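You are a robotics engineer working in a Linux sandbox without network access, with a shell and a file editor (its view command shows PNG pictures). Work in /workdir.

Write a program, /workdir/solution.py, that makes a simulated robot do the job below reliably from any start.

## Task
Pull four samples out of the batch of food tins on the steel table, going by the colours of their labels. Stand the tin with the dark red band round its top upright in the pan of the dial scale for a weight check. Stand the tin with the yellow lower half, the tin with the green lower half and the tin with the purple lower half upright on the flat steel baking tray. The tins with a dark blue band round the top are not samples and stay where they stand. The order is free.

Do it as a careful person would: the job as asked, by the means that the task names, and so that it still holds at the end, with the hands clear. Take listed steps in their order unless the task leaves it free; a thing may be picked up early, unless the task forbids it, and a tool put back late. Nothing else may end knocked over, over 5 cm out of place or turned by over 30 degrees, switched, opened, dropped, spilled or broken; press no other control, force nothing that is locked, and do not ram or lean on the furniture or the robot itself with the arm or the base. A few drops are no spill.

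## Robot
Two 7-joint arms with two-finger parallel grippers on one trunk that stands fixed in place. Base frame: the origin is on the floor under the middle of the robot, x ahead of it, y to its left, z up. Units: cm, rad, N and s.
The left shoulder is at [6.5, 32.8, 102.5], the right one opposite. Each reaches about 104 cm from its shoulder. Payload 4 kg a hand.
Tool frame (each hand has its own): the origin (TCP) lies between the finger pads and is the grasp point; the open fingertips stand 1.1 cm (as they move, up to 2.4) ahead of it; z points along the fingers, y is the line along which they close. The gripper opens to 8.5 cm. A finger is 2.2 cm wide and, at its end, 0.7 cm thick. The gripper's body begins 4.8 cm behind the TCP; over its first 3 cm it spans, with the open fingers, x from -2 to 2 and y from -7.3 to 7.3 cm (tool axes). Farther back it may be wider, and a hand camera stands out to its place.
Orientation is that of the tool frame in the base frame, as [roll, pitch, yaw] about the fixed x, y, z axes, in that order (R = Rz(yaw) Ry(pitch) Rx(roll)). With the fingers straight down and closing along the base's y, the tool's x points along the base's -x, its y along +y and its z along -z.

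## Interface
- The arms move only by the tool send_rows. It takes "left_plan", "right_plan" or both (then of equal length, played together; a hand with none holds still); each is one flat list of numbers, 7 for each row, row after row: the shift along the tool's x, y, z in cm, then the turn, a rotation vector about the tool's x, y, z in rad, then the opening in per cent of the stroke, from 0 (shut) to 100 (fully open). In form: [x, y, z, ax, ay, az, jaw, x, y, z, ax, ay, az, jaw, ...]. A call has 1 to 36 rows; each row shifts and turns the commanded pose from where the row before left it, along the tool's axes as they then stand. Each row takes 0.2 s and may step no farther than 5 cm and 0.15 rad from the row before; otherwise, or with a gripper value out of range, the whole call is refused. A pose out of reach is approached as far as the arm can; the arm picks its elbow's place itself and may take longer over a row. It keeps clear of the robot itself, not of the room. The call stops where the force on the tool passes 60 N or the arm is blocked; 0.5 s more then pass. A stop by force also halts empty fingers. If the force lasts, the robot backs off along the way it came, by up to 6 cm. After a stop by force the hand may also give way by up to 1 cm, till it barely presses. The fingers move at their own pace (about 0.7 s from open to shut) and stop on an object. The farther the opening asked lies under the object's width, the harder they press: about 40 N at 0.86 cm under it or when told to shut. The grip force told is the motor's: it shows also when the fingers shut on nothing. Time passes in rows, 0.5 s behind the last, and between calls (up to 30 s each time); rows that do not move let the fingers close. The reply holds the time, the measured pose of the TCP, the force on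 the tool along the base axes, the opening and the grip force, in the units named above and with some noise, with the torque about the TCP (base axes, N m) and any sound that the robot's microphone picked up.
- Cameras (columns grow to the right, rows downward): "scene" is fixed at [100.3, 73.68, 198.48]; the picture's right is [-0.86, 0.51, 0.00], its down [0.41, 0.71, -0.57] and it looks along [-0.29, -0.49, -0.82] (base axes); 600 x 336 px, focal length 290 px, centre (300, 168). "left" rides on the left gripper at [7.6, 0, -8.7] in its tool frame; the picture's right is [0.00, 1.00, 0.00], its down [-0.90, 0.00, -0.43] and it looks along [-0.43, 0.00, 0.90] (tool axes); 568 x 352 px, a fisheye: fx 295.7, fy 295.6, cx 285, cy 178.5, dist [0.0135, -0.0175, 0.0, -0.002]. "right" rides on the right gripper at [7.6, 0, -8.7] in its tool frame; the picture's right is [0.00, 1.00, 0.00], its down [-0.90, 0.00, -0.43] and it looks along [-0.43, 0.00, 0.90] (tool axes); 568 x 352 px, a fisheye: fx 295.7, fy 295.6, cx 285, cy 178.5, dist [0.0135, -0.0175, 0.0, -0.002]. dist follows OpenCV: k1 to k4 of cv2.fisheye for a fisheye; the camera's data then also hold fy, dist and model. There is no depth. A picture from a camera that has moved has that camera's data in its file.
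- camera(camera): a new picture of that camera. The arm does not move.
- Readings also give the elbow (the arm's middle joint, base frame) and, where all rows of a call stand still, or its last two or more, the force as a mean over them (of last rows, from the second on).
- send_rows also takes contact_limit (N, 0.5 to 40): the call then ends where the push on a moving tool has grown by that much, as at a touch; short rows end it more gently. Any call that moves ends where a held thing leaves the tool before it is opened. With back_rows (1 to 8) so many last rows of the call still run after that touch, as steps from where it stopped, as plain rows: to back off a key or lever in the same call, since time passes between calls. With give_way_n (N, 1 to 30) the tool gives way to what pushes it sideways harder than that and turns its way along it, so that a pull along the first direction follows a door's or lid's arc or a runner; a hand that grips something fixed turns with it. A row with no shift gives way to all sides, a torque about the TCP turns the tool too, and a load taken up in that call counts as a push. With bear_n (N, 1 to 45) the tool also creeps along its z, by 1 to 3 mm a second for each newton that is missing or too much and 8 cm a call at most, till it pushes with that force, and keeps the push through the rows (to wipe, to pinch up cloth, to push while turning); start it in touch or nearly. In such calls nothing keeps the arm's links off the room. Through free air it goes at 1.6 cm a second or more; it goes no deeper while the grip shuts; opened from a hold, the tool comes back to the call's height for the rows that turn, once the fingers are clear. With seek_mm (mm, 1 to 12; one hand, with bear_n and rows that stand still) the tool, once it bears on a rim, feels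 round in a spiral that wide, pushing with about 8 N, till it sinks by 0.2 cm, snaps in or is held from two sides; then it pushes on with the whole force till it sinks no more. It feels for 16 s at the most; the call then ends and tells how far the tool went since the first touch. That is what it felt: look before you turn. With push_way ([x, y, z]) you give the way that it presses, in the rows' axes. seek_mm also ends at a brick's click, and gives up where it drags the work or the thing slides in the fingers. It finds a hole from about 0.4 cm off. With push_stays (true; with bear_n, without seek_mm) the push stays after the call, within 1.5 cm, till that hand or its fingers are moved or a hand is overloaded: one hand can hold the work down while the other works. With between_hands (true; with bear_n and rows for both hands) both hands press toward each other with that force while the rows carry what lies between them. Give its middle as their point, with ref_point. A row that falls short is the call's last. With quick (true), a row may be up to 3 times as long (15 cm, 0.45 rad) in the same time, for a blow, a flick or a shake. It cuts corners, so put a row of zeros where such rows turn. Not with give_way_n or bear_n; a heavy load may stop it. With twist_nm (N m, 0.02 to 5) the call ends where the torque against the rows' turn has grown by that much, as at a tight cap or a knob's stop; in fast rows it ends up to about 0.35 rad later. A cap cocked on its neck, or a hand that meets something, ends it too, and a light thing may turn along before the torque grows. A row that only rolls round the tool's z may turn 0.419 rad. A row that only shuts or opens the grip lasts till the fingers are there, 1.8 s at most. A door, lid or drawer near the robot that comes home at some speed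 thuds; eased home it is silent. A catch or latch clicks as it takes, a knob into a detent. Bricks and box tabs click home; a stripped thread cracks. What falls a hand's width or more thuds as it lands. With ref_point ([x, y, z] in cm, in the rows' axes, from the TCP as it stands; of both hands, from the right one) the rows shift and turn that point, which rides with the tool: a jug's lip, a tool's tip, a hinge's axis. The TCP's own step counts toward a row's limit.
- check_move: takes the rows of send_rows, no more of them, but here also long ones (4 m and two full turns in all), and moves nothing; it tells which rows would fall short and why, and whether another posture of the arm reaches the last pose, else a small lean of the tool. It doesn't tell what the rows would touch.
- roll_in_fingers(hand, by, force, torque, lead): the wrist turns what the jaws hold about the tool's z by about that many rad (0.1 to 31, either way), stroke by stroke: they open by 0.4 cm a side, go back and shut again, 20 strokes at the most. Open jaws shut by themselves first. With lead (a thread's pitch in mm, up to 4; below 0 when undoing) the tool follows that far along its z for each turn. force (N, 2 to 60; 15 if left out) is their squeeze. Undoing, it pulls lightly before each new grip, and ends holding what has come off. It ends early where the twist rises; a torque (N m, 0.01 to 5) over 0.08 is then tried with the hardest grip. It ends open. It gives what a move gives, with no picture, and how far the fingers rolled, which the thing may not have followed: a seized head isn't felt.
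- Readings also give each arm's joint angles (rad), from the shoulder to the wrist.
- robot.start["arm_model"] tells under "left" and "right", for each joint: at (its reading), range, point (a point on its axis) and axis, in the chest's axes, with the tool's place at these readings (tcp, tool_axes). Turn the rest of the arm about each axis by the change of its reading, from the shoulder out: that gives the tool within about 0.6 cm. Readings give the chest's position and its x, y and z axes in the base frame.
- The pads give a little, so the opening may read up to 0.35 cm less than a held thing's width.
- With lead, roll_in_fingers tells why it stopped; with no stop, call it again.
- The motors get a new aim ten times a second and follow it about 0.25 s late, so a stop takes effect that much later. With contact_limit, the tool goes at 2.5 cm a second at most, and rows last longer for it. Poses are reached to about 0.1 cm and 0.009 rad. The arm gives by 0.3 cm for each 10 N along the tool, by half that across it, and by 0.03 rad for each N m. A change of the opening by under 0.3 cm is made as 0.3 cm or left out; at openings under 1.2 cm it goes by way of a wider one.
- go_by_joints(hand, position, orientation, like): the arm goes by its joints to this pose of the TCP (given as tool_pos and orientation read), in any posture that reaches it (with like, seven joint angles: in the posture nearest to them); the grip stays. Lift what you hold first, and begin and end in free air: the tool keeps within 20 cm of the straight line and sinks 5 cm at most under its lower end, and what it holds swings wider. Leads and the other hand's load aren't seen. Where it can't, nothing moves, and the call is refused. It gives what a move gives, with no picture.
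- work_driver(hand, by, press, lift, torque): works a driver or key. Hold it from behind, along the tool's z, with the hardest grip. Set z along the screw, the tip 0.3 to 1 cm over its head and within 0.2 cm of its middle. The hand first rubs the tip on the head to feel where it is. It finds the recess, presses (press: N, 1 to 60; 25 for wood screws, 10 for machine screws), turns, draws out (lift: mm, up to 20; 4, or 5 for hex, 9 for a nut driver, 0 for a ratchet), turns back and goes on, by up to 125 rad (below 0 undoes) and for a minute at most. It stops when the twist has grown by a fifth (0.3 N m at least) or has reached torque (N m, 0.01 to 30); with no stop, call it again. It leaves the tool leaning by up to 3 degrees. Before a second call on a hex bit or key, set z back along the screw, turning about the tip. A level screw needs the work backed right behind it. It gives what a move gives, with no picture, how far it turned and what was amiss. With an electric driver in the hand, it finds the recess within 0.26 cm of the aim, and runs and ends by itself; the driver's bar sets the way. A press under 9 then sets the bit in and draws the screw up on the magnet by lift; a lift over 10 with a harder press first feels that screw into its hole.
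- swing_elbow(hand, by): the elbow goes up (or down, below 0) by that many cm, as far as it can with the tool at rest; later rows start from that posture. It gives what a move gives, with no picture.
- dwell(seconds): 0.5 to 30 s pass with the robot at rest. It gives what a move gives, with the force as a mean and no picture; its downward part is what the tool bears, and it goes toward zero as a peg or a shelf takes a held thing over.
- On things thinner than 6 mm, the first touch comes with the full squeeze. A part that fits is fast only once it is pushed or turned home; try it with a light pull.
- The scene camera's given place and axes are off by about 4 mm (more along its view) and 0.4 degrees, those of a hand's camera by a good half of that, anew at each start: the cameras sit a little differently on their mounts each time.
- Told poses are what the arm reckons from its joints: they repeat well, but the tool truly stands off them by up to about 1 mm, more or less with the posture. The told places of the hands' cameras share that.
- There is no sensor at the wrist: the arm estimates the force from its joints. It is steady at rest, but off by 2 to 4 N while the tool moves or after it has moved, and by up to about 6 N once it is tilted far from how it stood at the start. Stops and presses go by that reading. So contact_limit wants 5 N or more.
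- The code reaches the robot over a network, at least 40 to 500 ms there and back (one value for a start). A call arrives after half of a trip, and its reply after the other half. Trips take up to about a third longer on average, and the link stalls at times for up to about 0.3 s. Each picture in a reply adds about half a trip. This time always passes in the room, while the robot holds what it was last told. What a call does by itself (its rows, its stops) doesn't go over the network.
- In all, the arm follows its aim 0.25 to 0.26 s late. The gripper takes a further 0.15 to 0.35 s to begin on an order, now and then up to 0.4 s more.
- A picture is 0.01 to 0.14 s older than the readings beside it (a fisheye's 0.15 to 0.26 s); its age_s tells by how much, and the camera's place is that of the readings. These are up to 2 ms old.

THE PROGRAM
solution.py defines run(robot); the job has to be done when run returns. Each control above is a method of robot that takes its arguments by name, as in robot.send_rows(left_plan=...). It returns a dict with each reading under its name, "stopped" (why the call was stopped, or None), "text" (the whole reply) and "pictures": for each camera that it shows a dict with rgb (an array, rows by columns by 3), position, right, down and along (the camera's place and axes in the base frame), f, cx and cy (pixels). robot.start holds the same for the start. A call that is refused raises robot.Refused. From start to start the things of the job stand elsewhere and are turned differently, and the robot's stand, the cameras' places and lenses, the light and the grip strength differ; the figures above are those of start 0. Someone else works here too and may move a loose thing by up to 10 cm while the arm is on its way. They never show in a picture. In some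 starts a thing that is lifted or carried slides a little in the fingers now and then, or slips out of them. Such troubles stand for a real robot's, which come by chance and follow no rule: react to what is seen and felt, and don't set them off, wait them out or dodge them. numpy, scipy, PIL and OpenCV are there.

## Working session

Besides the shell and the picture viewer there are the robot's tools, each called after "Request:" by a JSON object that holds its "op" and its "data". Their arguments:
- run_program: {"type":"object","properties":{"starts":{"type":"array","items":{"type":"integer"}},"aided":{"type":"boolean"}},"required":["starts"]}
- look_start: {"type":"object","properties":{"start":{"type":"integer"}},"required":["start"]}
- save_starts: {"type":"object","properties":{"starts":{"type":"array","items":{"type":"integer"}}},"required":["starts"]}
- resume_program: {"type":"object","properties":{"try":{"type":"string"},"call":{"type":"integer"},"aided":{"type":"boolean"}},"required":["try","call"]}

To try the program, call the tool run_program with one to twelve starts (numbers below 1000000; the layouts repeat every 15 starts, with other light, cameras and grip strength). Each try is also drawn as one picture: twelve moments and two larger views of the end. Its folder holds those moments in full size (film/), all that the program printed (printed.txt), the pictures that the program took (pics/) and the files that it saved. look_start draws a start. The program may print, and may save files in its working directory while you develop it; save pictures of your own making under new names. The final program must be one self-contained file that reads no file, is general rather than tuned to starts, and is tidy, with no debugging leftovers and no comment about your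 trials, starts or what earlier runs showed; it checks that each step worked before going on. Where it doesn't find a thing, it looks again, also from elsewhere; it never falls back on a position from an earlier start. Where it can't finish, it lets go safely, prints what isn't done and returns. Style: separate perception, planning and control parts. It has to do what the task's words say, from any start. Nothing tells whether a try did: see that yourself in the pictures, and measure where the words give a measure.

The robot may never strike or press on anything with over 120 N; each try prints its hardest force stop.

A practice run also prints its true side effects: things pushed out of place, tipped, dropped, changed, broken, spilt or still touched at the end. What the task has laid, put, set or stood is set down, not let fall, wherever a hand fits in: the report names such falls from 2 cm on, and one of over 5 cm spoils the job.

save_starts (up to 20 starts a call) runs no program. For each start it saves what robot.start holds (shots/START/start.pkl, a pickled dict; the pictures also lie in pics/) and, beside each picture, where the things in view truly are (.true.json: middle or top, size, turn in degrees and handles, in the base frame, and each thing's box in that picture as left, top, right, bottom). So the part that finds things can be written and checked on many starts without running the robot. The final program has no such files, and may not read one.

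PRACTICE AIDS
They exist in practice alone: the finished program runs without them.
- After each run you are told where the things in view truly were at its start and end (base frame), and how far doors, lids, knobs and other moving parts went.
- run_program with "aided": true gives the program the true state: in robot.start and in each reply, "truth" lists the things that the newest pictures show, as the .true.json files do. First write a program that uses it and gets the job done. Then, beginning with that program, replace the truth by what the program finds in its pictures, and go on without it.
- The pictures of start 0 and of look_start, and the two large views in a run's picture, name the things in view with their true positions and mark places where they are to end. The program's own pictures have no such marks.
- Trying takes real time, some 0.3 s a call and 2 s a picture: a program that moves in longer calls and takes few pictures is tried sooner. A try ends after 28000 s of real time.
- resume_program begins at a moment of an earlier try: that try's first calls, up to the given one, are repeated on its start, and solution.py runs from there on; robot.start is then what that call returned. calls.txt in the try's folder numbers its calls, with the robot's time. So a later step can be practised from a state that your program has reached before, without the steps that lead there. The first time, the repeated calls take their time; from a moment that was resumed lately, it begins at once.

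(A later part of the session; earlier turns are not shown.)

```bash
cd /workdir; sed -n 1,480p solution.py
```

```text
"""Sorts four sample tins out of a batch by the colours of their labels.

The tin with the dark red band goes into the pan of the dial scale; the tins with a yellow, green and purple
lower half go onto the baking tray. The parts are: geometry, perception, planning, control and the job itself.
Lengths are in cm, angles in rad and forces in N, all in the robot's base frame unless said otherwise.
"""
from collections import Counter
from dataclasses import dataclass, field
from itertools import combinations, islice, product
from typing import NamedTuple

import cv2
import numpy as np
from scipy import ndimage, signal
from scipy.spatial import ConvexHull
from scipy.spatial.transform import Rotation

# ======================================================================================================================
# Geometry of the things and of the robot
# ======================================================================================================================

UP = np.array([0.0, 0.0, 1.0])
TABLE_Z = 90.0
TIN_RADIUS, TIN_HEIGHT = 3.7, 11.0
TRAY_HALF = np.array([18.0, 13.0])
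TRAY_FLOOR_Z, TRAY_RIM_Z = TABLE_Z + 0.4, TABLE_Z + 1.8
PAN_RADIUS, PAN_FLAT_RADIUS = 13.6, 6.1
PAN_FLOOR_Z, PAN_RIM_Z = TABLE_Z + 22.8, TABLE_Z + 27.0
SCALE_RADIUS, SCALE_PLATE_RADIUS, SCALE_PLATE_Z = 14.5, 16.5, TABLE_Z + 3.0

GOALS = {"yellow": "tray", "green": "tray", "purple": "tray", "red": "pan"}

SIDES = ("left", "right")
WRIST_TO_TCP = 31.0
CAMERA_IN_TOOL = np.array([7.6, 0.0, -8.7])
CAMERA_LEAN = 0.445


class Pose(NamedTuple):
    """A place and a rotation matrix whose columns are the frame's axes."""
    at: np.ndarray
    axes: np.ndarray

    def shifted(self, by):
        return Pose(self.at + by, self.axes)

    def raised(self, by):
        return self.shifted(UP * by)

    def at_least(self, z):
        return self.raised(max(0.0, z - self.at[2]))

    @property
    def wrist(self):
        return self.at - WRIST_TO_TCP * self.axes[:, 2]


def heading(angle):
    return np.array([np.cos(angle), np.sin(angle), 0.0])


def bearing(vector):
    return np.arctan2(vector[1], vector[0])


def flat_distance(a, b):
    return np.hypot(a[0] - b[0], a[1] - b[1])


def tool_axes(yaw, tilt):
    """Fingers that lean out of the vertical by tilt, towards yaw; they close level and the camera is on top."""
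    z = heading(yaw) * np.sin(tilt) - UP * np.cos(tilt)
    x = heading(yaw) * np.cos(tilt) + UP * np.sin(tilt)
    return np.column_stack([x, np.cross(z, x), z])


def turn_between(start, end):
    return Rotation.from_matrix(start.axes.T @ end.axes).as_rotvec()


def between(start, end, shares):
    """Poses at the given shares of the direct way from start to end."""
    turns = Rotation.from_rotvec(np.outer(shares, turn_between(start, end))).as_matrix()
    return [Pose(start.at + share * (end.at - start.at), start.axes @ turn) for share, turn in zip(shares, turns)]


def step_count(start, end, shift, turn):
    """How many steps of at most this shift and turn lead from start to end."""
    return int(np.ceil(max(np.linalg.norm(end.at - start.at) / shift, np.linalg.norm(turn_between(start, end)) / turn,
                           1e-6)))


def tool_pose(reading, side):
    axes = Rotation.from_euler("xyz", reading[side + "_orientation"]).as_matrix()
    return Pose(np.array(reading[side + "_tool_pos"]), axes)


def _hand_balls():
    """Balls (x, y, z, radius in the tool frame) that cover the open fingers, the hand, its camera and the wrist."""
    finger = [(0.6, 4.65, 0.7, 0.65), (0.6, 4.65, -0.6, 0.65), (0.6, 4.7, -1.9, 0.7), (0.7, 5.3, -3.0, 0.9),
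              (0.8, 6.5, -4.0, 1.0), (1.1, 4.7, -4.2, 1.0), (1.1, 3.4, -5.6, 1.1), (1.0, 6.3, -5.8, 1.1),
              (1.0, 6.3, -7.5, 1.1), (1.0, 4.5, -8.3, 1.3)]
    balls = [(x * i, y * j, z, r) for x, y, z, r in finger for i, j in product((-1, 1), repeat=2)]
    balls += [(2.2 * i, 2.2 * j, -8.3, 1.9) for i, j in product((-1, 1), repeat=2)]
    balls += [(0, 0, -11.0, 4.4), (0, 0, -14.0, 4.6), (7.6, 0, -10.0, 3.2)]
    balls += [(0, 0, z, 5.2) for z in np.arange(-17.0, -34.0, -4.0)]
    return np.array(balls)


HAND_BALLS = _hand_balls()


def hand_balls(pose):
    return np.column_stack([pose.at + HAND_BALLS[:, :3] @ pose.axes.T, HAND_BALLS[:, 3]])


def arm_balls(shoulder, elbow, pose):
    """Balls that cover a whole arm."""
    centres = np.vstack([np.linspace(shoulder - 32 * UP, shoulder, 7), np.linspace(shoulder, elbow, 10),
                         np.linspace(elbow, pose.wrist, 8)])
    return np.vstack([np.column_stack([centres, np.full(len(centres), 6.0)]), hand_balls(pose)])


# ======================================================================================================================
# Perception
# ======================================================================================================================

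# A lid's rim and its two pressed rings: radius and weight.
LID_RINGS = ((3.52, 1.0), (2.78, 0.6), (2.03, 0.5))
# The least scores at which a shape is worth a closer look, and at which it counts as seen.
FAINT_SCORE, CLEAR_SCORE = 0.14, 0.3
# The least scores at which a lid makes a tin, with its label read and without.
READ_LID_SCORE, UNREAD_LID_SCORE = 0.21, 0.27
# Where a label carries its colour (heights over the tin's foot), and that colour's range of hue (degrees in the
# plane of log(R/G) and log(B/G)) and least chroma, both against the label's own white.
BAND, WAIST, LOWER_HALF = (8.3, 11.0), (5.5, 8.0), (0.8, 4.2)
LABELS = {"blue": (BAND, (85, 135), 0.2), "red": (BAND, (-32, 5), 0.27), "purple": (LOWER_HALF, (-5, 35), 0.22),
          "yellow": (LOWER_HALF, (-95, -71), 0.4), "green": (LOWER_HALF, (-150, -103), 0.28)}


@dataclass(eq=False)
class Tin:
    """A tin: the middle of its foot, the way from there to its lid, how much was seen of each label colour and how
    well its shape fits. One that has gone out of sight has only a last_colour."""
    foot: np.ndarray
    axis: np.ndarray = field(default_factory=UP.copy)
    votes: Counter = field(default_factory=Counter)
    score: float = 0.0
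    last_colour: str = None

    @property
    def colour(self):
        first, second = sorted(LABELS, key=lambda colour: -self.votes[colour])[:2]
        return first if self.votes[first] > max(0.8, 2.5 * self.votes[second]) else None

    @property
    def known_as(self):
        return self.colour or self.last_colour

    @property
    def standing(self):
        return self.axis[2] > 0.9

    @property
    def middle(self):
        return self.foot + self.axis * TIN_HEIGHT / 2


class Pan(NamedTuple):
    """The scale's pan: the middle of its rim, and its score in close views once these have confirmed it."""
    centre: np.ndarray
    confirmed: float = 0.0


class Tray(NamedTuple):
    """The baking tray: the middle of its rim, its turn, and its score in close views once these have confirmed it."""
    centre: np.ndarray
    yaw: float
    confirmed: float = 0.0

    def to_local(self, point):
        offset = np.asarray(point)[..., :2] - self.centre[:2]
        return np.stack([offset @ heading(self.yaw)[:2], offset @ heading(self.yaw + np.pi / 2)[:2]], axis=-1)

    def to_base(self, local):
        return self.centre[:2] + local @ np.array([heading(self.yaw)[:2], heading(self.yaw + np.pi / 2)[:2]])

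    def inside_by(self, point):
        return (TRAY_HALF - np.abs(self.to_local(point))).min(axis=-1)


def project(camera, points):
    """Column and row of the points in a camera's picture; far outside it for those behind the camera."""
    offset = np.asarray(points) - camera["position"]
    x, y, z = (offset @ np.asarray(camera[axis]) for axis in ("right", "down", "along"))
    scale = 1 / np.maximum(z, 1e-3)
    if camera.get("model") == "fisheye":
        radius = np.hypot(x, y) + 1e-9
        angle = np.minimum(np.arctan2(radius, z), 1.4)
        scale = angle * (1 + sum(k * angle ** (2 * i + 2) for i, k in enumerate(camera["dist"]))) / radius
    column = camera["cx"] - 0.5 + camera["f"] * x * scale
    row = camera["cy"] - 0.5 + camera.get("fy", camera["f"]) * y * scale
    return np.clip(np.stack([column, row], axis=-1), -5000, 5000).astype(np.float32)


def sample(image, pixels):
    return cv2.remap(image, pixels[..., 0], pixels[..., 1], cv2.INTER_LINEAR)


def mount_error(picture, pose, width, mean_log_grey):
    """How far a hand's camera sits from its told place (tool frame), from where it sees the open finger pads."""
    edges = []
    for side in (-1, 1):
        pad = side * width / 2
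        edges += [(x, pad, 1.1, 0, -0.7 * side, 0.7) for x in np.linspace(-0.9, 0.9, 14)]
        edges += [(1.1, pad + side * y, 1.1, 0.5, 0, 0.87) for y in np.linspace(0.1, 0.6, 8)]
        edges += [(-1.1, pad, z, 0, -side, 0) for z in np.linspace(-2.3, 0.8, 16)]
    points, outward = np.hsplit(np.array(edges), 2)
    grey = cv2.GaussianBlur(mean_log_grey, (0, 0), 0.8)
    best = np.zeros(3)
    for step, count in ((0.09, 9), (0.02, 4)):
        errors = best + step * np.array(list(product(range(-count, count + 1), repeat=3)))
        outside, inside = (sample(grey, project(picture, pose.at + (points + gap * outward - errors[:, None])
                                                @ pose.axes.T)) for gap in (0.05, -0.05))
        contrast = np.tanh((outside - inside) / 0.4).mean(axis=1)
        best = errors[contrast.argmax()]
    return best if contrast.max() > 0.3 else np.zeros(3)


class View:
    """One picture, with the robot masked out, and the direction and strength of its edges."""

    def __init__(self, picture, hiding_balls):
        self.camera = picture
        self.position = np.asarray(picture["position"])
        self.close = picture.get("model") == "fisheye"
        self.rgb = picture["rgb"].astype(np.float32)
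        self.usable = self._usable(hiding_balls)
        smooth = cv2.GaussianBlur(self.rgb, (0, 0), 0.7)
        gx, gy = cv2.Sobel(smooth, cv2.CV_32F, 1, 0) / 8, cv2.Sobel(smooth, cv2.CV_32F, 0, 1) / 8
        tensor = np.dstack([(gx * gx).mean(axis=2), (gx * gy).mean(axis=2), (gy * gy).mean(axis=2)])
        self.white = np.percentile(self.rgb[self.usable > 0], 90, axis=0)
        faint = self.white.mean() / 40
        self.tensor = tensor / (tensor[..., :1] + tensor[..., 2:] + faint ** 2)

    def _usable(self, balls):
        camera = self.camera
        mask = np.zeros(self.rgb.shape[:2], np.float32)
        mask[2:-2, 2:-2] = 1
        if self.close:
            rows, columns = np.indices(mask.shape)
            mask[np.hypot(columns - camera["cx"], rows - camera["cy"]) > 1.04 * camera["f"]] = 0
        for *centre, radius in balls:
            offset = centre - self.position
            if offset @ camera["along"] > radius:
                size = camera["f"] * np.arcsin(min(1.0, (radius + 0.25) / np.linalg.norm(offset)))
                cv2.circle(mask, tuple(int(v) for v in project(camera, centre)), int(size), 0, -1)
        return mask

    def sharpness(self, points, normals):
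        """Pixels per cm on surfaces with these normals; 0 where the picture doesn't show them."""
        offset = self.position - points
        facing = (offset * normals).sum(axis=-1) / (offset ** 2).sum(axis=-1)
        return self.camera["f"] * np.maximum(facing, 0) * (sample(self.usable, project(self.camera, points)) > 0.99)

    def level_edges(self, grid):
        """Edges on a level grid of points as complex numbers: strength (0 to 1) and twice their normal's angle."""
        pixels = project(self.camera, grid)
        xx, xy, yy = np.moveaxis(sample(self.tensor, pixels), -1, 0)
        u, v = (np.gradient(part, axis=1) + 1j * np.gradient(part, axis=0) for part in np.moveaxis(pixels, -1, 0))
        turned = xx * u * u + 2 * xy * u * v + yy * v * v
        size = xx * np.abs(u) ** 2 + 2 * xy * (u * v.conj()).real + yy * np.abs(v) ** 2
        return turned * (xx + yy) / (size + 1e-9)

    def shades(self, points):
        """The logarithms of red, green and blue at the points, against the picture's own white."""
        return np.log((sample(self.rgb, project(self.camera, points)) + 8) / (self.white + 8))


def level_grid(centre, reach, z, cell):
    steps = np.arange(-round(reach / cell), round(reach / cell) + 1) * cell
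    x, y = np.meshgrid(centre[0] + steps, centre[1] + steps)
    return np.stack([x, y, np.full_like(x, z)], axis=-1)


class LevelMap:
    """What several views show on one level plane; each place is told mostly by the views that see it best."""

    def __init__(self, views, centre, reach, z, cell):
        self.grid, self.cell = level_grid(centre, reach, z, cell), cell
        weights = np.array([view.sharpness(self.grid, UP) for view in views])
        weights = weights ** 2 * (weights > np.array([3.0 * view.close for view in views])[:, None, None])
        self.seen = (weights.sum(axis=0) > 0).astype(float)
        weights /= weights.sum(axis=0) + 1e-9
        self.edges = sum(weight * view.level_edges(self.grid) for weight, view in zip(weights, views))
        self.weights, self.shades = weights, np.array([view.shades(self.grid) for view in views])
        self.chroma = self.blend(np.ptp(self.shades, axis=-1))

    def blend(self, values):
        """One map out of a map for each view."""
        return (self.weights * values).sum(axis=0)

    def offsets(self, reach):
        """The places of a pattern that reaches so far, as complex numbers."""
        points = level_grid((0, 0), reach, 0, self.cell)
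        return points[..., 0] + 1j * points[..., 1]

    def mean(self, values, pattern, least_seen=0.7):
        """The mean of the values under a point-symmetric pattern, for each place of the pattern's middle."""
        pattern = pattern / np.abs(pattern).sum()
        seen = signal.fftconvolve(self.seen, np.abs(pattern), "same")
        return signal.fftconvolve(values, pattern, "same").real / np.maximum(seen, least_seen)

    def circles(self, rings, blur):
        """How well edges run along concentric circles about each place."""
        at = self.offsets(max(radius for radius, _ in rings) + 3 * blur)
        weight = sum(share * np.exp(-0.5 * ((np.abs(at) - radius) / blur) ** 2) for radius, share in rings)
        return self.mean(self.edges, weight * np.exp(-2j * np.angle(at)))

    def ring_mean(self, values, inner, outer):
        distance = np.abs(self.offsets(outer))
        return self.mean(values, 1.0 * ((distance >= inner) & (distance <= outer)), 0.2)

    def best(self, scores, near=None, within=np.inf):
        """The place and value of the highest score, if need be within a distance of a point."""
        if near is not None:
            scores = np.where(np.linalg.norm(self.grid[..., :2] - near[:2], axis=-1) <= within, scores, -np.inf)
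        index = np.unravel_index(scores.argmax(), scores.shape)
        return self.grid[index], scores[index]

    def peaks(self, scores, least):
        """The places and values of scores that are the highest round about, the best first."""
        top = (scores == ndimage.maximum_filter(scores, 9)) & (scores > least)
        return sorted(zip(self.grid[top], scores[top]), key=lambda peak: -peak[1])


def find_pan(views, near, within):
    """The scale's pan and its score: a circle of the right size, plain and grey within."""
    plane = LevelMap(views, near, within + PAN_RADIUS + 2, PAN_RIM_Z, 0.4)
    busy = plane.ring_mean(np.abs(plane.edges), 7.5, PAN_RADIUS - 2.5)
    colourful = np.maximum(plane.ring_mean(plane.chroma, 7.5, PAN_RADIUS - 1.5) - 0.25, 0)
    centre, score = plane.best(plane.circles([(PAN_RADIUS - 0.1, 1.0)], 0.3) - 0.3 * busy - colourful, near, within)
    return Pan(centre), score


def find_tray(views, near, within):
    """The baking tray and its score: a rectangular rim of the right size round a plain, light grey floor."""
    plane = LevelMap(views, near, within + 24, TRAY_RIM_Z - 0.4, 0.5)
    dark = plane.blend(plane.shades.mean(axis=-1) < -1.2)
    clutter = 0.6 * np.abs(plane.edges) + np.maximum(plane.chroma - 0.3, 0) + dark
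    at = plane.offsets(23.5)

    def fit(yaw):
        local = at * np.exp(-1j * yaw)
        x, y = np.abs(local.real) - TRAY_HALF[0] + 0.45, np.abs(local.imag) - TRAY_HALF[1] + 0.45
        ends = plane.mean(plane.edges, np.exp(-0.5 * (x / 0.4) ** 2 - 2j * yaw) * (y < -1))
        sides = plane.mean(plane.edges, -np.exp(-0.5 * (y / 0.4) ** 2 - 2j * yaw) * (x < -1))
        rim = np.sqrt(np.maximum(ends, 0) * np.maximum(sides, 0))
        centre, score = plane.best(rim - plane.mean(clutter, 1.0 * (np.maximum(x, y) < -2), 0.2), near, within)
        return Tray(centre, yaw), score

    coarse, _ = max(map(fit, np.radians(np.arange(0, 180, 5))), key=lambda found: found[1])
    return max(map(fit, coarse.yaw + np.radians(np.arange(-3, 4))), key=lambda found: found[1])


def fit_lid(view, foot, within):
    """Where a standing tin that is expected near this foot truly is, and the score of its lid, from a close view."""
    plane = LevelMap([view], foot, within + TIN_RADIUS + 0.6, foot[2] + TIN_HEIGHT - 0.1, 0.05)
    place, score = plane.best(plane.circles(LID_RINGS, 0.12), foot, within)
    return np.append(place[:2], foot[2]), score


def held_foot_z(view, pose, grip_height):
    """How high the foot of the tin in the fingers is, from the size of its lid; None if the lid isn't made out."""
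    feet = [pose.at - (grip_height + slide) * UP for slide in np.arange(-0.6, 7.5 - (grip_height - 5.0), 0.3)]
    foot, score = max((fit_lid(view, foot, 0.8) for foot in feet), key=lambda found: found[1])
    return foot[2] if score > CLEAR_SCORE else None


def label_patch(view, tin, heights, others):
    """Colours of the label that faces the view between two heights, and their sharpness; one row per height."""
    towards = view.position - tin.middle
    towards -= (towards @ tin.axis) * tin.axis
    towards /= np.linalg.norm(towards) + 1e-9
    angles = np.linspace(-1.0, 1.0, 17)[:, None]
    normals = np.cos(angles) * towards + np.sin(angles) * np.cross(tin.axis, towards)
    points = tin.foot + TIN_RADIUS * normals + np.linspace(*heights, 10)[:, None, None] * tin.axis
    sharpness = view.sharpness(points, normals)
    rays = view.position - points
    for other in others:
        if other.standing:
            closest = ((other.foot - points) * rays)[..., :2].sum(axis=-1) / (rays[..., :2] ** 2).sum(axis=-1)
            over_lid = (other.foot[2] + TIN_HEIGHT - points[..., 2]) / rays[..., 2]
            nearest = points + np.clip(closest, 0, np.maximum(over_lid, 0))[..., None] * rays
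            sharpness *= np.linalg.norm((nearest - other.foot)[..., :2], axis=-1) > TIN_RADIUS + 0.2
    return sample(view.rgb, project(view.camera, points)), sharpness * (sharpness > 1.0)


def has_colour(colour, shades):
    """Which of these logarithms of red, green and blue, taken against white, are a label's colour."""
    heights, (low, high), least_chroma = LABELS[colour]
    red, green, blue = np.moveaxis(shades, -1, 0)
    hue = np.degrees(np.arctan2(blue - green, red - green))
    matches = (hue > low) & (hue < high) & (np.hypot(blue - green, red - green) > least_chroma)
    return matches & (np.maximum(red, blue) < -0.35) if heights == BAND else matches


def label_votes(view, tin, others):
    """How much of each label colour a view shows on a tin: the share of its part of the label times its sharpness."""
    votes = {}
    patches = {heights: label_patch(view, tin, heights, others) for heights in (BAND, WAIST, LOWER_HALF)}
    waist = patches[WAIST][0][patches[WAIST][1] > 0]
    if len(waist) < 25:
        return votes
    white = waist[waist.sum(axis=1) >= np.percentile(waist.sum(axis=1), 60)].mean(axis=0)
    shade = np.log((white + 8) / (view.white + 8))
    if shade.mean() < -0.5 or np.ptp(shade) > 0.25:
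        return votes
    for colour, (heights, *_) in LABELS.items():
        rgb, sharpness = patches[heights]
        matches = has_colour(colour, np.log((rgb + 8) / (white + 8)))
        rows = np.sort((matches * np.minimum(sharpness, 5.0)).mean(axis=1))
        votes[colour] = rows[-(4 if heights == BAND else 8):].mean()
    return votes


def find_lids(views, near, within, foot_z):
    """Possible tins that stand at one height: grey discs with a lid's rings."""
    plane = LevelMap(views, near, within + TIN_RADIUS + 1, foot_z + TIN_HEIGHT, 0.25)
    scores = plane.circles(LID_RINGS, 0.18) - np.maximum(plane.ring_mean(plane.chroma, 0, 3.2) - 0.3, 0)
    tins = []
    for place, score in plane.peaks(scores, READ_LID_SCORE):
        if flat_distance(place, near) <= within and all(flat_distance(place, tin.foot) > 6.5 for tin in tins):
            tins.append(Tin(place - TIN_HEIGHT * UP, score=score))
    return tins


def outline_scores(view, middles, yaws, slack):
    """How well edges run along the outlines of lying tins with these middles and yaws, and how much of each is seen."""
    axes = np.column_stack([np.cos(yaws), np.sin(yaws), np.zeros_like(yaws)])
    towards = view.position - middles
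    towards -= (towards * axes).sum(axis=1, keepdims=True) * axes
    distance = np.linalg.norm(towards, axis=1, keepdims=True)
    run, end = np.linspace(-0.92, 0.92, 12), np.ones(12)
    along = np.r_[run, run, end, -end] * (TIN_HEIGHT / 2 - 0.1)
    angles = np.r_[end, -end, run, run] * np.arccos(TIN_RADIUS / distance)
    front, side = (TIN_RADIUS / distance * way for way in (towards, np.cross(axes, towards)))
    pixels = project(view.camera, middles[:, None] + along[:, None] * axes[:, None]
                     + np.cos(angles)[..., None] * front[:, None] + np.sin(angles)[..., None] * side[:, None])
    du, dv = np.gradient(pixels.reshape(-1, 4, 12, 2), axis=2).reshape(-1, 48, 2).transpose(2, 0, 1)
    tensor = cv2.GaussianBlur(view.tensor, (0, 0), 0.7 + slack * view.camera["f"] / distance.mean())
    xx, xy, yy = np.moveaxis(sample(tensor, pixels), -1, 0)
    fits = ((xx - yy) * (dv * dv - du * du) - 4 * xy * du * dv) / (du * du + dv * dv + 1e-9)
    seen = sample(view.usable, pixels)
    return (fits * seen).mean(axis=1), seen.mean(axis=1)


def fit_lying(views, place, yaw, within, turn):
    """The tin, lying on the table or the tray, that fits the views best within a distance and a turn of a guess."""
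    best = np.array([*place[:2], TABLE_Z + TIN_RADIUS, yaw])
    weights = [view.sharpness(best[None, None, :3], UP).item() ** 2 + 1e-9 for view in views]
    for step, reach, rises, turns in ((0.5, within, [0.0], np.arange(-turn, turn + 0.1, 0.12)),
                                      (0.1, 0.6, [0.0, TRAY_FLOOR_Z - TABLE_Z], np.linspace(-0.12, 0.12, 9))):
        shifts = np.arange(-reach, reach + step / 2, step)
        tries = best + np.array(list(product(shifts, shifts, rises, turns)))
        fits, seen = np.average([outline_scores(view, tries[:, :3], tries[:, 3], 0.4 * step) for view in views],
                                axis=0, weights=weights)
        scores = fits / np.maximum(seen, 0.7)
        best = tries[scores.argmax()]
    return Tin(best[:3] - heading(best[3]) * TIN_HEIGHT / 2, heading(best[3]), score=scores.max())


def find_lying(views, near, within, colour, others):
    """A tin of this colour that has fallen over, if any: a patch of the colour with a tin's outline and label."""
    plane = LevelMap(views, near, within, TABLE_Z + TIN_RADIUS + 2.0, 0.5)
    patches = plane.ring_mean(plane.blend(has_colour(colour, plane.shades)), 0, 2.5)
    for place, _ in islice(plane.peaks(patches, 0.15), 4):
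        tin = fit_lying(views, place, 0.0, 6.0, np.pi / 2)
        both_ways = [tin, Tin(tin.foot + TIN_HEIGHT * tin.axis, -tin.axis, score=tin.score)]
        for each, view in product(both_ways, views):
```

```bash
cd /workdir; sed -n 480,900p solution.py
```

```text
        for each, view in product(both_ways, views):
            each.votes.update(label_votes(view, each, others))
        tin = max(both_ways, key=lambda each: max(each.votes.values(), default=0.0))
        if tin.colour == colour and tin.score > CLEAR_SCORE:
            return tin
    return None


def refit(view, tin):
    """The tin as a close view shows it near its known place; None if it isn't seen there."""
    if tin.standing:
        foot, score = fit_lid(view, tin.foot, 3.0)
        seen = Tin(foot, score=score)
    else:
        seen = fit_lying([view], tin.middle, bearing(tin.axis), 2.5, 0.3)
    return seen if seen.score > CLEAR_SCORE and flat_distance(seen.middle, tin.middle) < 2.5 else None


@dataclass
class Scene:
    """What is known of the table: the middle of the batch, the tins, the tray and the pan."""
    focus: np.ndarray
    tins: list = field(default_factory=list)
    tray: Tray = None
    pan: Pan = None

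    @property
    def area(self):
        """The middle and the radius of a circle well round the batch and the tray."""
        other_end = self.tray.centre[:2] if self.tray else self.focus
        return (self.focus + other_end) / 2, 45.0 + flat_distance(self.focus, other_end) / 2

    @property
    def goals_confirmed(self):
        return all(goal and goal.confirmed for goal in (self.tray, self.pan))

    def sample_tin(self, colour):
        tins = [tin for tin in self.tins if tin.colour == colour]
        return max(tins, key=lambda tin: tin.votes[colour] * tin.score, default=None)

    def place_of(self, tin):
        if tin.foot[2] > PAN_FLOOR_Z - 1:
            return "pan"
        return "tray" if self.tray and self.tray.inside_by(tin.foot) > TIN_RADIUS else "table"


def locate(find, views, known, near, within):
    """The tray or the pan. It is sought within a distance of a place till close views confirm it. From then on it is
    only sought near there, and given a new place where it is seen better or is clearly seen to have been moved."""
    settled = known is not None and known.confirmed
    found, score = find(views, known.centre, 12.0) if settled else find(views, near, within)
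    if score < (CLEAR_SCORE if settled else FAINT_SCORE):
        return known
    close_views = [view for view in views if view.close]
    closer, close_score = find(close_views, found.centre, 3.0) if close_views else (None, 0.0)
    if close_score > CLEAR_SCORE:
        found = closer._replace(confirmed=close_score)
    if settled and found.confirmed < known.confirmed:
        return found if flat_distance(found.centre, known.centre) > (2.0 if found.confirmed else 3.0) else known
    return found


def find_standing(views, scene):
    """Possible tins that stand on the table, on the tray or in the pan."""
    tins = find_lids(views, *scene.area, TABLE_Z)
    if not scene.pan:
        return tins
    return ([tin for tin in tins if flat_distance(tin.foot, scene.pan.centre) > PAN_RADIUS]
            + find_lids(views, scene.pan.centre, PAN_FLAT_RADIUS, PAN_FLOOR_Z))


def identify(tins, views, earlier_tins):
    """The true tins among possible ones, with their colours. One that stands where a tin stood before is taken for
    the same. An earlier tin that isn't found again is kept, as an obstacle, till it turns up."""
    earlier_tins = [old for old in earlier_tins if old.known_as]
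    for tin, old in product(tins, earlier_tins):
        if old.colour and old.standing and np.linalg.norm(tin.foot - old.foot) < 2.0:
            tin.votes[old.colour] = 1.0
    for tin, view in product(tins, views):
        others = [other for other in tins if other is not tin and other.score > UNREAD_LID_SCORE]
        tin.votes.update(label_votes(view, tin, others))
    read = [tin for tin in tins if tin.colour]
    found = read + [tin for tin in tins if not tin.colour and tin.score > UNREAD_LID_SCORE
                    and any(np.linalg.norm(tin.foot - other.foot) < 18.0 for other in read or tins)]
    expected = Counter(old.known_as for old in earlier_tins if old.known_as not in GOALS) + Counter(list(GOALS))
    missing = expected - Counter(tin.colour for tin in read)
    return found + [Tin(old.foot, old.axis, last_colour=old.known_as) for old in earlier_tins if old.known_as in missing
                    and all(np.linalg.norm(tin.middle - old.middle) > 6.5 for tin in found)]


def with_fallen(views, scene):
    """The scene's tins, together with those samples that are missing among them and are seen to lie."""
    tins = scene.tins
    for colour in GOALS:
        read = [tin for tin in tins if tin.colour]
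        fallen = not scene.sample_tin(colour) and find_lying(views, *scene.area, colour, read)
        if fallen:
            tins = [fallen] + [tin for tin in tins if tin.colour or (
                tin.last_colour != colour and flat_distance(tin.middle, fallen.middle) > 2 * TIN_RADIUS)]
    return tins


def read_scene(views, before):
    """The scene that these views show, given what was known before."""
    scene = Scene(before.focus)
    scene.tray = locate(find_tray, views, before.tray, before.focus, 70.0)
    scene.pan = locate(find_pan, views, before.pan, before.focus, 55.0)
    close_views = [view for view in views if view.close]
    scene.tins = identify(find_standing(close_views, scene) if close_views else [], close_views, before.tins)
    if close_views and before.tins:
        scene.tins = with_fallen(close_views, scene)
    batch = [tin.middle[:2] for tin in scene.tins if tin.known_as and scene.place_of(tin) == "table"]
    if batch:
        scene.focus = (np.min(batch, axis=0) + np.max(batch, axis=0)) / 2
    return scene


def aim_of(picture):
    """The place among the tins' heights that a camera points at."""
    position, along = np.asarray(picture["position"]), np.asarray(picture["along"])
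    return (position + along * (TABLE_Z + TIN_HEIGHT / 2 - position[2]) / along[2])[:2]


# ======================================================================================================================
# Planning
# ======================================================================================================================

GRIP_HEIGHT, LYING_GRIP_HEIGHT = TIN_HEIGHT - 2.7, TIN_HEIGHT / 2 + 1.0
HOVER = 7.5
# Heights of the TCP at which even a tin that has slid down to the fingertips clears the tray, other tins and the pan.
LOW, OVER_TINS, OVER_PAN = (top + TIN_HEIGHT + 2.3 for top in (TRAY_RIM_Z, TABLE_Z + TIN_HEIGHT, PAN_RIM_Z))
# Distances from the shoulder to the wrist that an arm can work at.
NEAREST, FARTHEST = 30.0, 71.5
TRAY_MARGIN, TRAY_SPACING = 7.5, 11.9


class Hold(NamedTuple):
    """How a hand holds a tin as it sets it down: the TCP's height, the fingers' tilt, and whether the tin stands."""
    height: float
    tilt: float
    upright: bool = True


class Transfer(NamedTuple):
    """A way to move one tin: the pose that grips it and the poses from there to the one that sets it down."""
    cost: float
    side: str
    tin: Tin
    hold: Hold
    grip: Pose
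    carry: list
    to_goal: bool


class Space:
    """What a hand keeps clear of: a floor and upright posts on it. The room beyond the job's things isn't mapped,
    so the wrist also stays between them and the robot."""

    def __init__(self, scene, shoulders, without=None, travelling=False):
        self.floor = TABLE_Z + (TIN_HEIGHT if travelling else 0.0)
        posts = [(1e3, 1e3, 0.0, 0.0)]
        for tin in scene.tins:
            if tin is not without and tin.standing:
                posts.append((*tin.foot[:2], TIN_RADIUS, tin.foot[2] + TIN_HEIGHT))
            elif tin is not without:
                posts += [(*(tin.middle + shift * tin.axis)[:2], TIN_RADIUS + 0.8, tin.middle[2] + TIN_RADIUS)
                          for shift in (-3.0, 0.0, 3.0)]
        things = [scene.focus] + [tin.foot[:2] for tin in scene.tins]
        if scene.pan:
            scale = scene.pan.centre[:2]
            posts += [(*scale, SCALE_RADIUS, PAN_RIM_Z), (*scale, SCALE_PLATE_RADIUS, SCALE_PLATE_Z)]
            posts += [(*scale, PAN_FLAT_RADIUS, PAN_FLOOR_Z + TIN_HEIGHT)] if travelling else []
            things.append(scale)
        if scene.tray:
            things += list(scene.tray.to_base((TRAY_HALF - 5.0) * np.array(list(product((-1, 1), repeat=2)))))
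        self.posts, self.things = np.array(posts), np.array(things)
        self.room = ConvexHull(np.vstack([self.things, [at[:2] for at in shoulders.values()]]), qhull_options="QJ")

    def _side_and_over(self, points):
        side = np.linalg.norm(points[..., None, :2] - self.posts[:, :2], axis=-1) - self.posts[:, 2]
        return side, points[..., None, 2] - self.posts[:, 3]

    def hand_gap(self, poses):
        """The least distance of the hand from anything, over these poses."""
        balls = np.vstack([hand_balls(pose) for pose in poses])
        side, over = self._side_and_over(balls[:, :3])
        gaps = np.where((side > 0) & (over > 0), np.hypot(side, over), np.maximum(side, over)).min(axis=1)
        return (np.minimum(gaps, balls[:, 2] - self.floor) - balls[:, 3]).min()

    def tin_gaps(self, feet):
        """The distance of upright tins with these feet from each post that they don't pass over."""
        side, over = self._side_and_over(feet)
        return np.where(over > 0, np.inf, side - TIN_RADIUS)

    def strays_by(self, pose):
        return (self.room.equations @ np.append(pose.wrist[:2], 1.0)).max()

    def table_places(self):
        """A grid of places that lie between the job's things, and so over the table."""
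        edges = ConvexHull(self.things, qhull_options="QJ").equations
        places = level_grid(self.things.mean(axis=0), 60.0, 1.0, 2.5).reshape(-1, 3)
        return places[(places @ edges.T).max(axis=1) < 0][:, :2]


def trace(path):
    """Poses along a path, close enough together to check it by."""
    return [pose for start, end in zip(path, path[1:])
            for pose in between(start, end, np.linspace(0, 1, step_count(start, end, 2.5, 0.15) + 1))]


def stretch(shoulder, pose):
    return np.linalg.norm(pose.wrist - shoulder)


def home_pose(shoulder):
    return Pose(np.array([shoulder[0] + 31.0, shoulder[1], TABLE_Z + 39.0]), tool_axes(0.0, 0.5))


def free_ways(start, goal, space):
    """Clear paths for an empty hand, the plainest first. Straight up from a pose is always clear."""
    ends = [(start, goal)]
    for z in (LOW + 6.0, OVER_TINS + 7.0, OVER_PAN):
        ends += [(start.at_least(z), goal), (start, goal.at_least(z)), (start.at_least(z), goal.at_least(z))]
    for first, last in ends:
        if space.hand_gap(trace([first, last])) > 2.0:
            yield [first, last, goal]


def view_poses(shoulder, target, slant, swing, space):
    """Poses from which a hand's camera looks at the target, those nearest to the wanted slant and swing first."""
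    found = []
    for turn, lean, distance in product(np.radians(range(-60, 61, 20)), np.radians(range(5, 56, 10)), (30, 37, 45, 53)):
        yaw = bearing(target - shoulder) + turn
        axes = tool_axes(yaw, lean + CAMERA_LEAN - 0.14)
        pose = Pose(target - distance * tool_axes(yaw, lean)[:, 2] - axes @ CAMERA_IN_TOOL, axes)
        ahead = (pose.wrist - shoulder) @ heading(yaw - turn)
        if (36 < stretch(shoulder, pose) < 69 and ahead > 8 and pose.at[2] > PAN_RIM_Z + 4
                and space.strays_by(pose) < 6 and space.hand_gap([pose]) > 4):
            cost = 0.7 * abs(turn - swing) + 2 * abs(lean - slant) + abs(distance - 45) / 30 + max(0, 16 - ahead) / 30
            found.append((cost, pose))
    return [pose for _, pose in sorted(found, key=lambda option: option[0])]


def check_pose(grip):
    """The pose over a grip, clear of the tins, from which the camera sees the tin well."""
    lean = grip.axes[:, 2] * (1, 1, 0)
    return grip.shifted(HOVER * UP - 5.0 * lean * (lean @ lean)).at_least(LOW)


def stance_cost(shoulder, pose, top, space):
    """How awkward it is to work in this pose and straight above it up to a height; infinite if it can't be done."""
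    low, high = sorted(stretch(shoulder, each) for each in (pose, pose.raised(HOVER).at_least(top)))
    if low < NEAREST or high > FARTHEST or space.strays_by(pose) > 10:
        return np.inf
    gap = space.hand_gap([pose])
    if gap < 0.3:
        return np.inf
    return 0.5 * max(0, 2.5 - gap) ** 2 + 0.03 * max(0, high - 66) ** 2 + 0.02 * max(0, 38 - low) ** 2


def stances(shoulder, point, tilt, top, space):
    """The best few ways to turn a hand of this tilt about the vertical through a point: cost and pose."""
    found = []
    for turn in np.radians(range(-75, 76, 15)):
        pose = Pose(point, tool_axes(bearing(point - shoulder) + turn, tilt))
        found.append((stance_cost(shoulder, pose, top, space) + 0.5 * turn ** 2, pose))
    return sorted((stance for stance in found if stance[0] < np.inf), key=lambda stance: stance[0])[:3]


def standing_grips(shoulder, tin, space):
    """Ways to grip a standing tin near its lid: cost, pose and hold."""
    for tilt in np.radians(range(20, 81, 5)):
        for cost, pose in stances(shoulder, tin.foot + GRIP_HEIGHT * UP, tilt, LOW, space):
            yield cost + 2 * (tilt - 0.5) ** 2, pose, Hold(GRIP_HEIGHT, tilt)


def lying_grips(shoulder, tin, space):
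    """Ways to grip a lying tin: from above to stand it up, or, reaching farther, from one end to lay it nearer."""
    yaw = bearing(tin.axis)
    ways = [(Pose(tin.foot + LYING_GRIP_HEIGHT * tin.axis, tool_axes(yaw, tilt - np.pi / 2)),
             Hold(LYING_GRIP_HEIGHT, tilt), tilt) for tilt in np.radians((70, 80, 90))]
    ways += [(Pose(tin.middle - back * heading(yaw + turn), tool_axes(yaw + turn, tilt)),
              Hold(TIN_RADIUS, tilt, upright=False), 8.0)
             for turn, (tilt, back) in product((0.0, np.pi), ((0.2, 0.0), (0.4, 1.5), (0.7, 2.8), (1.0, 2.8)))]
    for (pose, hold, cost), roll in product(ways, (0.0, -0.35, 0.35)):
        rolled = Pose(pose.at, Rotation.from_rotvec(roll * tin.axis).as_matrix() @ pose.axes)
        yield cost + 3 * abs(roll) + stance_cost(shoulder, rolled, LOW, space), rolled, hold


def regrip(grip, tin, seen):
    """The same grip on a tin that is seen to be placed a little differently."""
    turn = Rotation.from_rotvec(np.cross(tin.axis, seen.axis)).as_matrix()
    return Pose(seen.foot + turn @ (grip.at - tin.foot), turn @ grip.axes)


def carried(tin, start, end):
    """The foot and the axis of a held tin after the hand has gone from one pose to another."""
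    turn = end.axes @ start.axes.T
    return end.at + turn @ (tin.foot - start.at), turn @ tin.axis


def routes(start, goal, space, swing):
    """Ways for a held tin, which may swing out so far, from the TCP's place to over a goal: cost, the first leg's
    height, the corner, and the second leg's height. A tin is rather carried low, round other tins, than over them."""
    corners = np.vstack([start[:2], space.table_places()])
    lengths = np.linalg.norm(corners - start[:2], axis=1) + np.linalg.norm(corners - goal[:2], axis=1)
    shares = np.linspace(0, 1, 25)[:, None, None]
    in_pan = goal[2] > PAN_FLOOR_Z - 1

    def gaps(begin, end, z):
        places = begin + shares * (end - begin)
        return space.tin_gaps(np.dstack([places, np.full(places.shape[:2], z - TIN_HEIGHT - 2.0)]))

    found = []
    for first, height_cost in ((LOW, 0.0), (OVER_TINS, 4.0), (OVER_PAN, 8.0)):
        if first > start[2] - 1:
            second = OVER_PAN if in_pan else first
            leaving, arriving = gaps(start[:2], corners, first), gaps(corners, goal[:2], second)
            leaving = np.where(leaving >= leaving[0] - 0.01, np.inf, leaving)
            rising = gaps(corners, corners, first) if second > first else np.full_like(leaving, np.inf)
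            arriving = np.where((arriving >= arriving[-1] - 0.01), np.inf, arriving)
            gap = np.minimum(np.minimum(leaving, arriving), rising).min(axis=(0, 2)) - swing
            costs = np.where(gap > 1.0, 0.03 * lengths + 0.3 * np.maximum(3.5 - gap, 0) ** 2, np.inf)
            costs[1:] += 0.1 + 0.02 * in_pan * np.linalg.norm(corners[1:] - start[:2], axis=1)
            if costs.min() < np.inf:
                found.append((costs.min() + height_cost, first, corners[costs.argmin()], second))
    return found


def carries(shoulder, start, hold, goal, ways, space):
    """Paths that take a held tin from the start pose, by one of the ways, down to a goal: cost and poses. A lying tin
    is first turned to face the right way, and then stood up."""
    stands_up = hold.upright and abs(start.axes[2, 2] + np.cos(hold.tilt)) > 0.3
    for way_cost, first, corner, second in ways:
        out, on = flat_distance(start.at, corner), flat_distance(corner, goal)
        for cost, end in stances(shoulder, goal + hold.height * UP, hold.tilt, second, space):
            turned = between(start, end, [out / (out + on + 1)])[0].axes
            via = Pose(np.append(corner, first), tool_axes(bearing(end.axes[:, 2]), 0.3) if stands_up else turned)
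            path = [start.at_least(first), via, via.at_least(second), end.at_least(second), end]
            if all(NEAREST < stretch(shoulder, pose) < FARTHEST for pose in path):
                yield way_cost + cost + 0.1 * (turn_between(start, end) ** 2).sum(), path


def carry_is_clear(path, space):
    return space.hand_gap(trace(path[:-1])) > min(1.5, space.hand_gap([path[0], path[-2]]) - 0.1)


def tray_goals(scene, tin, shoulder):
    """Places on the tray that leave room for the other samples, near the arm; the farthest is filled first."""
    limits = TRAY_HALF - TRAY_MARGIN
    places = scene.tray.to_base(np.array(list(product(np.linspace(-1, 1, 15), (-1, 0, 1)))) * limits)
    others = [other for other in scene.tins if other is not tin]
    free = [place for place in places
            if all(flat_distance(place, other.middle) > TRAY_SPACING - 0.8 for other in others)]
    there = {other.colour for other in others if scene.place_of(other) == "tray"}
    for count in range(max(1, sum(goal == "tray" and colour not in there for colour, goal in GOALS.items())), 0, -1):
        groups = [group for group in combinations(free, count)
                  if all(flat_distance(*pair) > TRAY_SPACING for pair in combinations(group, 2))]
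        if groups:
            best = min(groups, key=lambda group: sum(flat_distance(place, shoulder) ** 4 for place in group))
            return [np.append(place, TRAY_FLOOR_Z) for place in sorted(best, key=lambda p: -flat_distance(p, shoulder))]
    return []


def goals(scene, tin, shoulder):
    """Where the tin's foot may end, the best first."""
    if GOALS[tin.colour] == "pan":
        return [np.append(scene.pan.centre[:2], PAN_FLOOR_Z)]
    return tray_goals(scene, tin, shoulder)


def resting_places(scene, tin, space, shoulders):
    """Roomy places on the table, near both arms, where a tin can be stood in order to grip it anew."""
    feet = np.array([np.append(place, TABLE_Z) for place in space.table_places()
                     if scene.tray.inside_by(place) < -TIN_RADIUS - 2
                     and (not tin.standing or flat_distance(place, tin.foot) > 8)]).reshape(-1, 3)
    room = np.minimum(space.tin_gaps(feet).min(axis=1), 9.0)
    far = np.max([np.linalg.norm(feet - shoulder, axis=1) for shoulder in shoulders], axis=0)
    chosen = []
    for index in np.argsort(0.1 * far - room):
        if room[index] > 3.0 and all(flat_distance(feet[index], other) > 7 for other in chosen):
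            chosen.append(feet[index])
    return chosen[:4]


def transfers(scene, tins, shoulders, to_goal):
    """Ways to take one of these tins to its goal, or else to a resting place, the best first. The tin for the pan
    needs the most room for the hand, so it is rather taken late."""
    found = []
    for tin, (side, shoulder) in product(tins, shoulders.items()):
        space = Space(scene, shoulders, without=tin)
        places = goals(scene, tin, shoulder) if to_goal else resting_places(scene, tin, space, shoulders.values())
        grips = (standing_grips if tin.standing else lying_grips)(shoulder, tin, space)
        options = [(cost, grip, hold) for cost, grip, hold in grips if cost < np.inf and (hold.upright or not to_goal)]
        for rank, place in enumerate(places if options else []):
            ways = routes(options[0][1].at, place, space, swing=0.0 if tin.standing else TIN_RADIUS)
            lateness = rank + 1.5 * (GOALS[tin.colour] == "pan")
            found += [(Transfer(grip_cost + cost + lateness, side, tin, hold, grip, carry, to_goal), space)
                      for grip_cost, grip, hold in options
                      for cost, carry in carries(shoulder, grip, hold, place, ways, space)]
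    found.sort(key=lambda option: option[0].cost)
    return (transfer for transfer, space in found if carry_is_clear(transfer.carry, space))


# ======================================================================================================================
# Control
# ======================================================================================================================

OPEN, SHUT = 100, 0
MOST_ROWS = 36
EASY_POSTURE = [0.0, 0.0, 0.0, 1.5, 0.0, 1.3, 0.0]


class Trouble(Exception):
    """A step didn't go as planned, so the table has to be looked at anew."""


class Arm:
    """One arm with its gripper and camera."""

    def __init__(self, rig, side):
```

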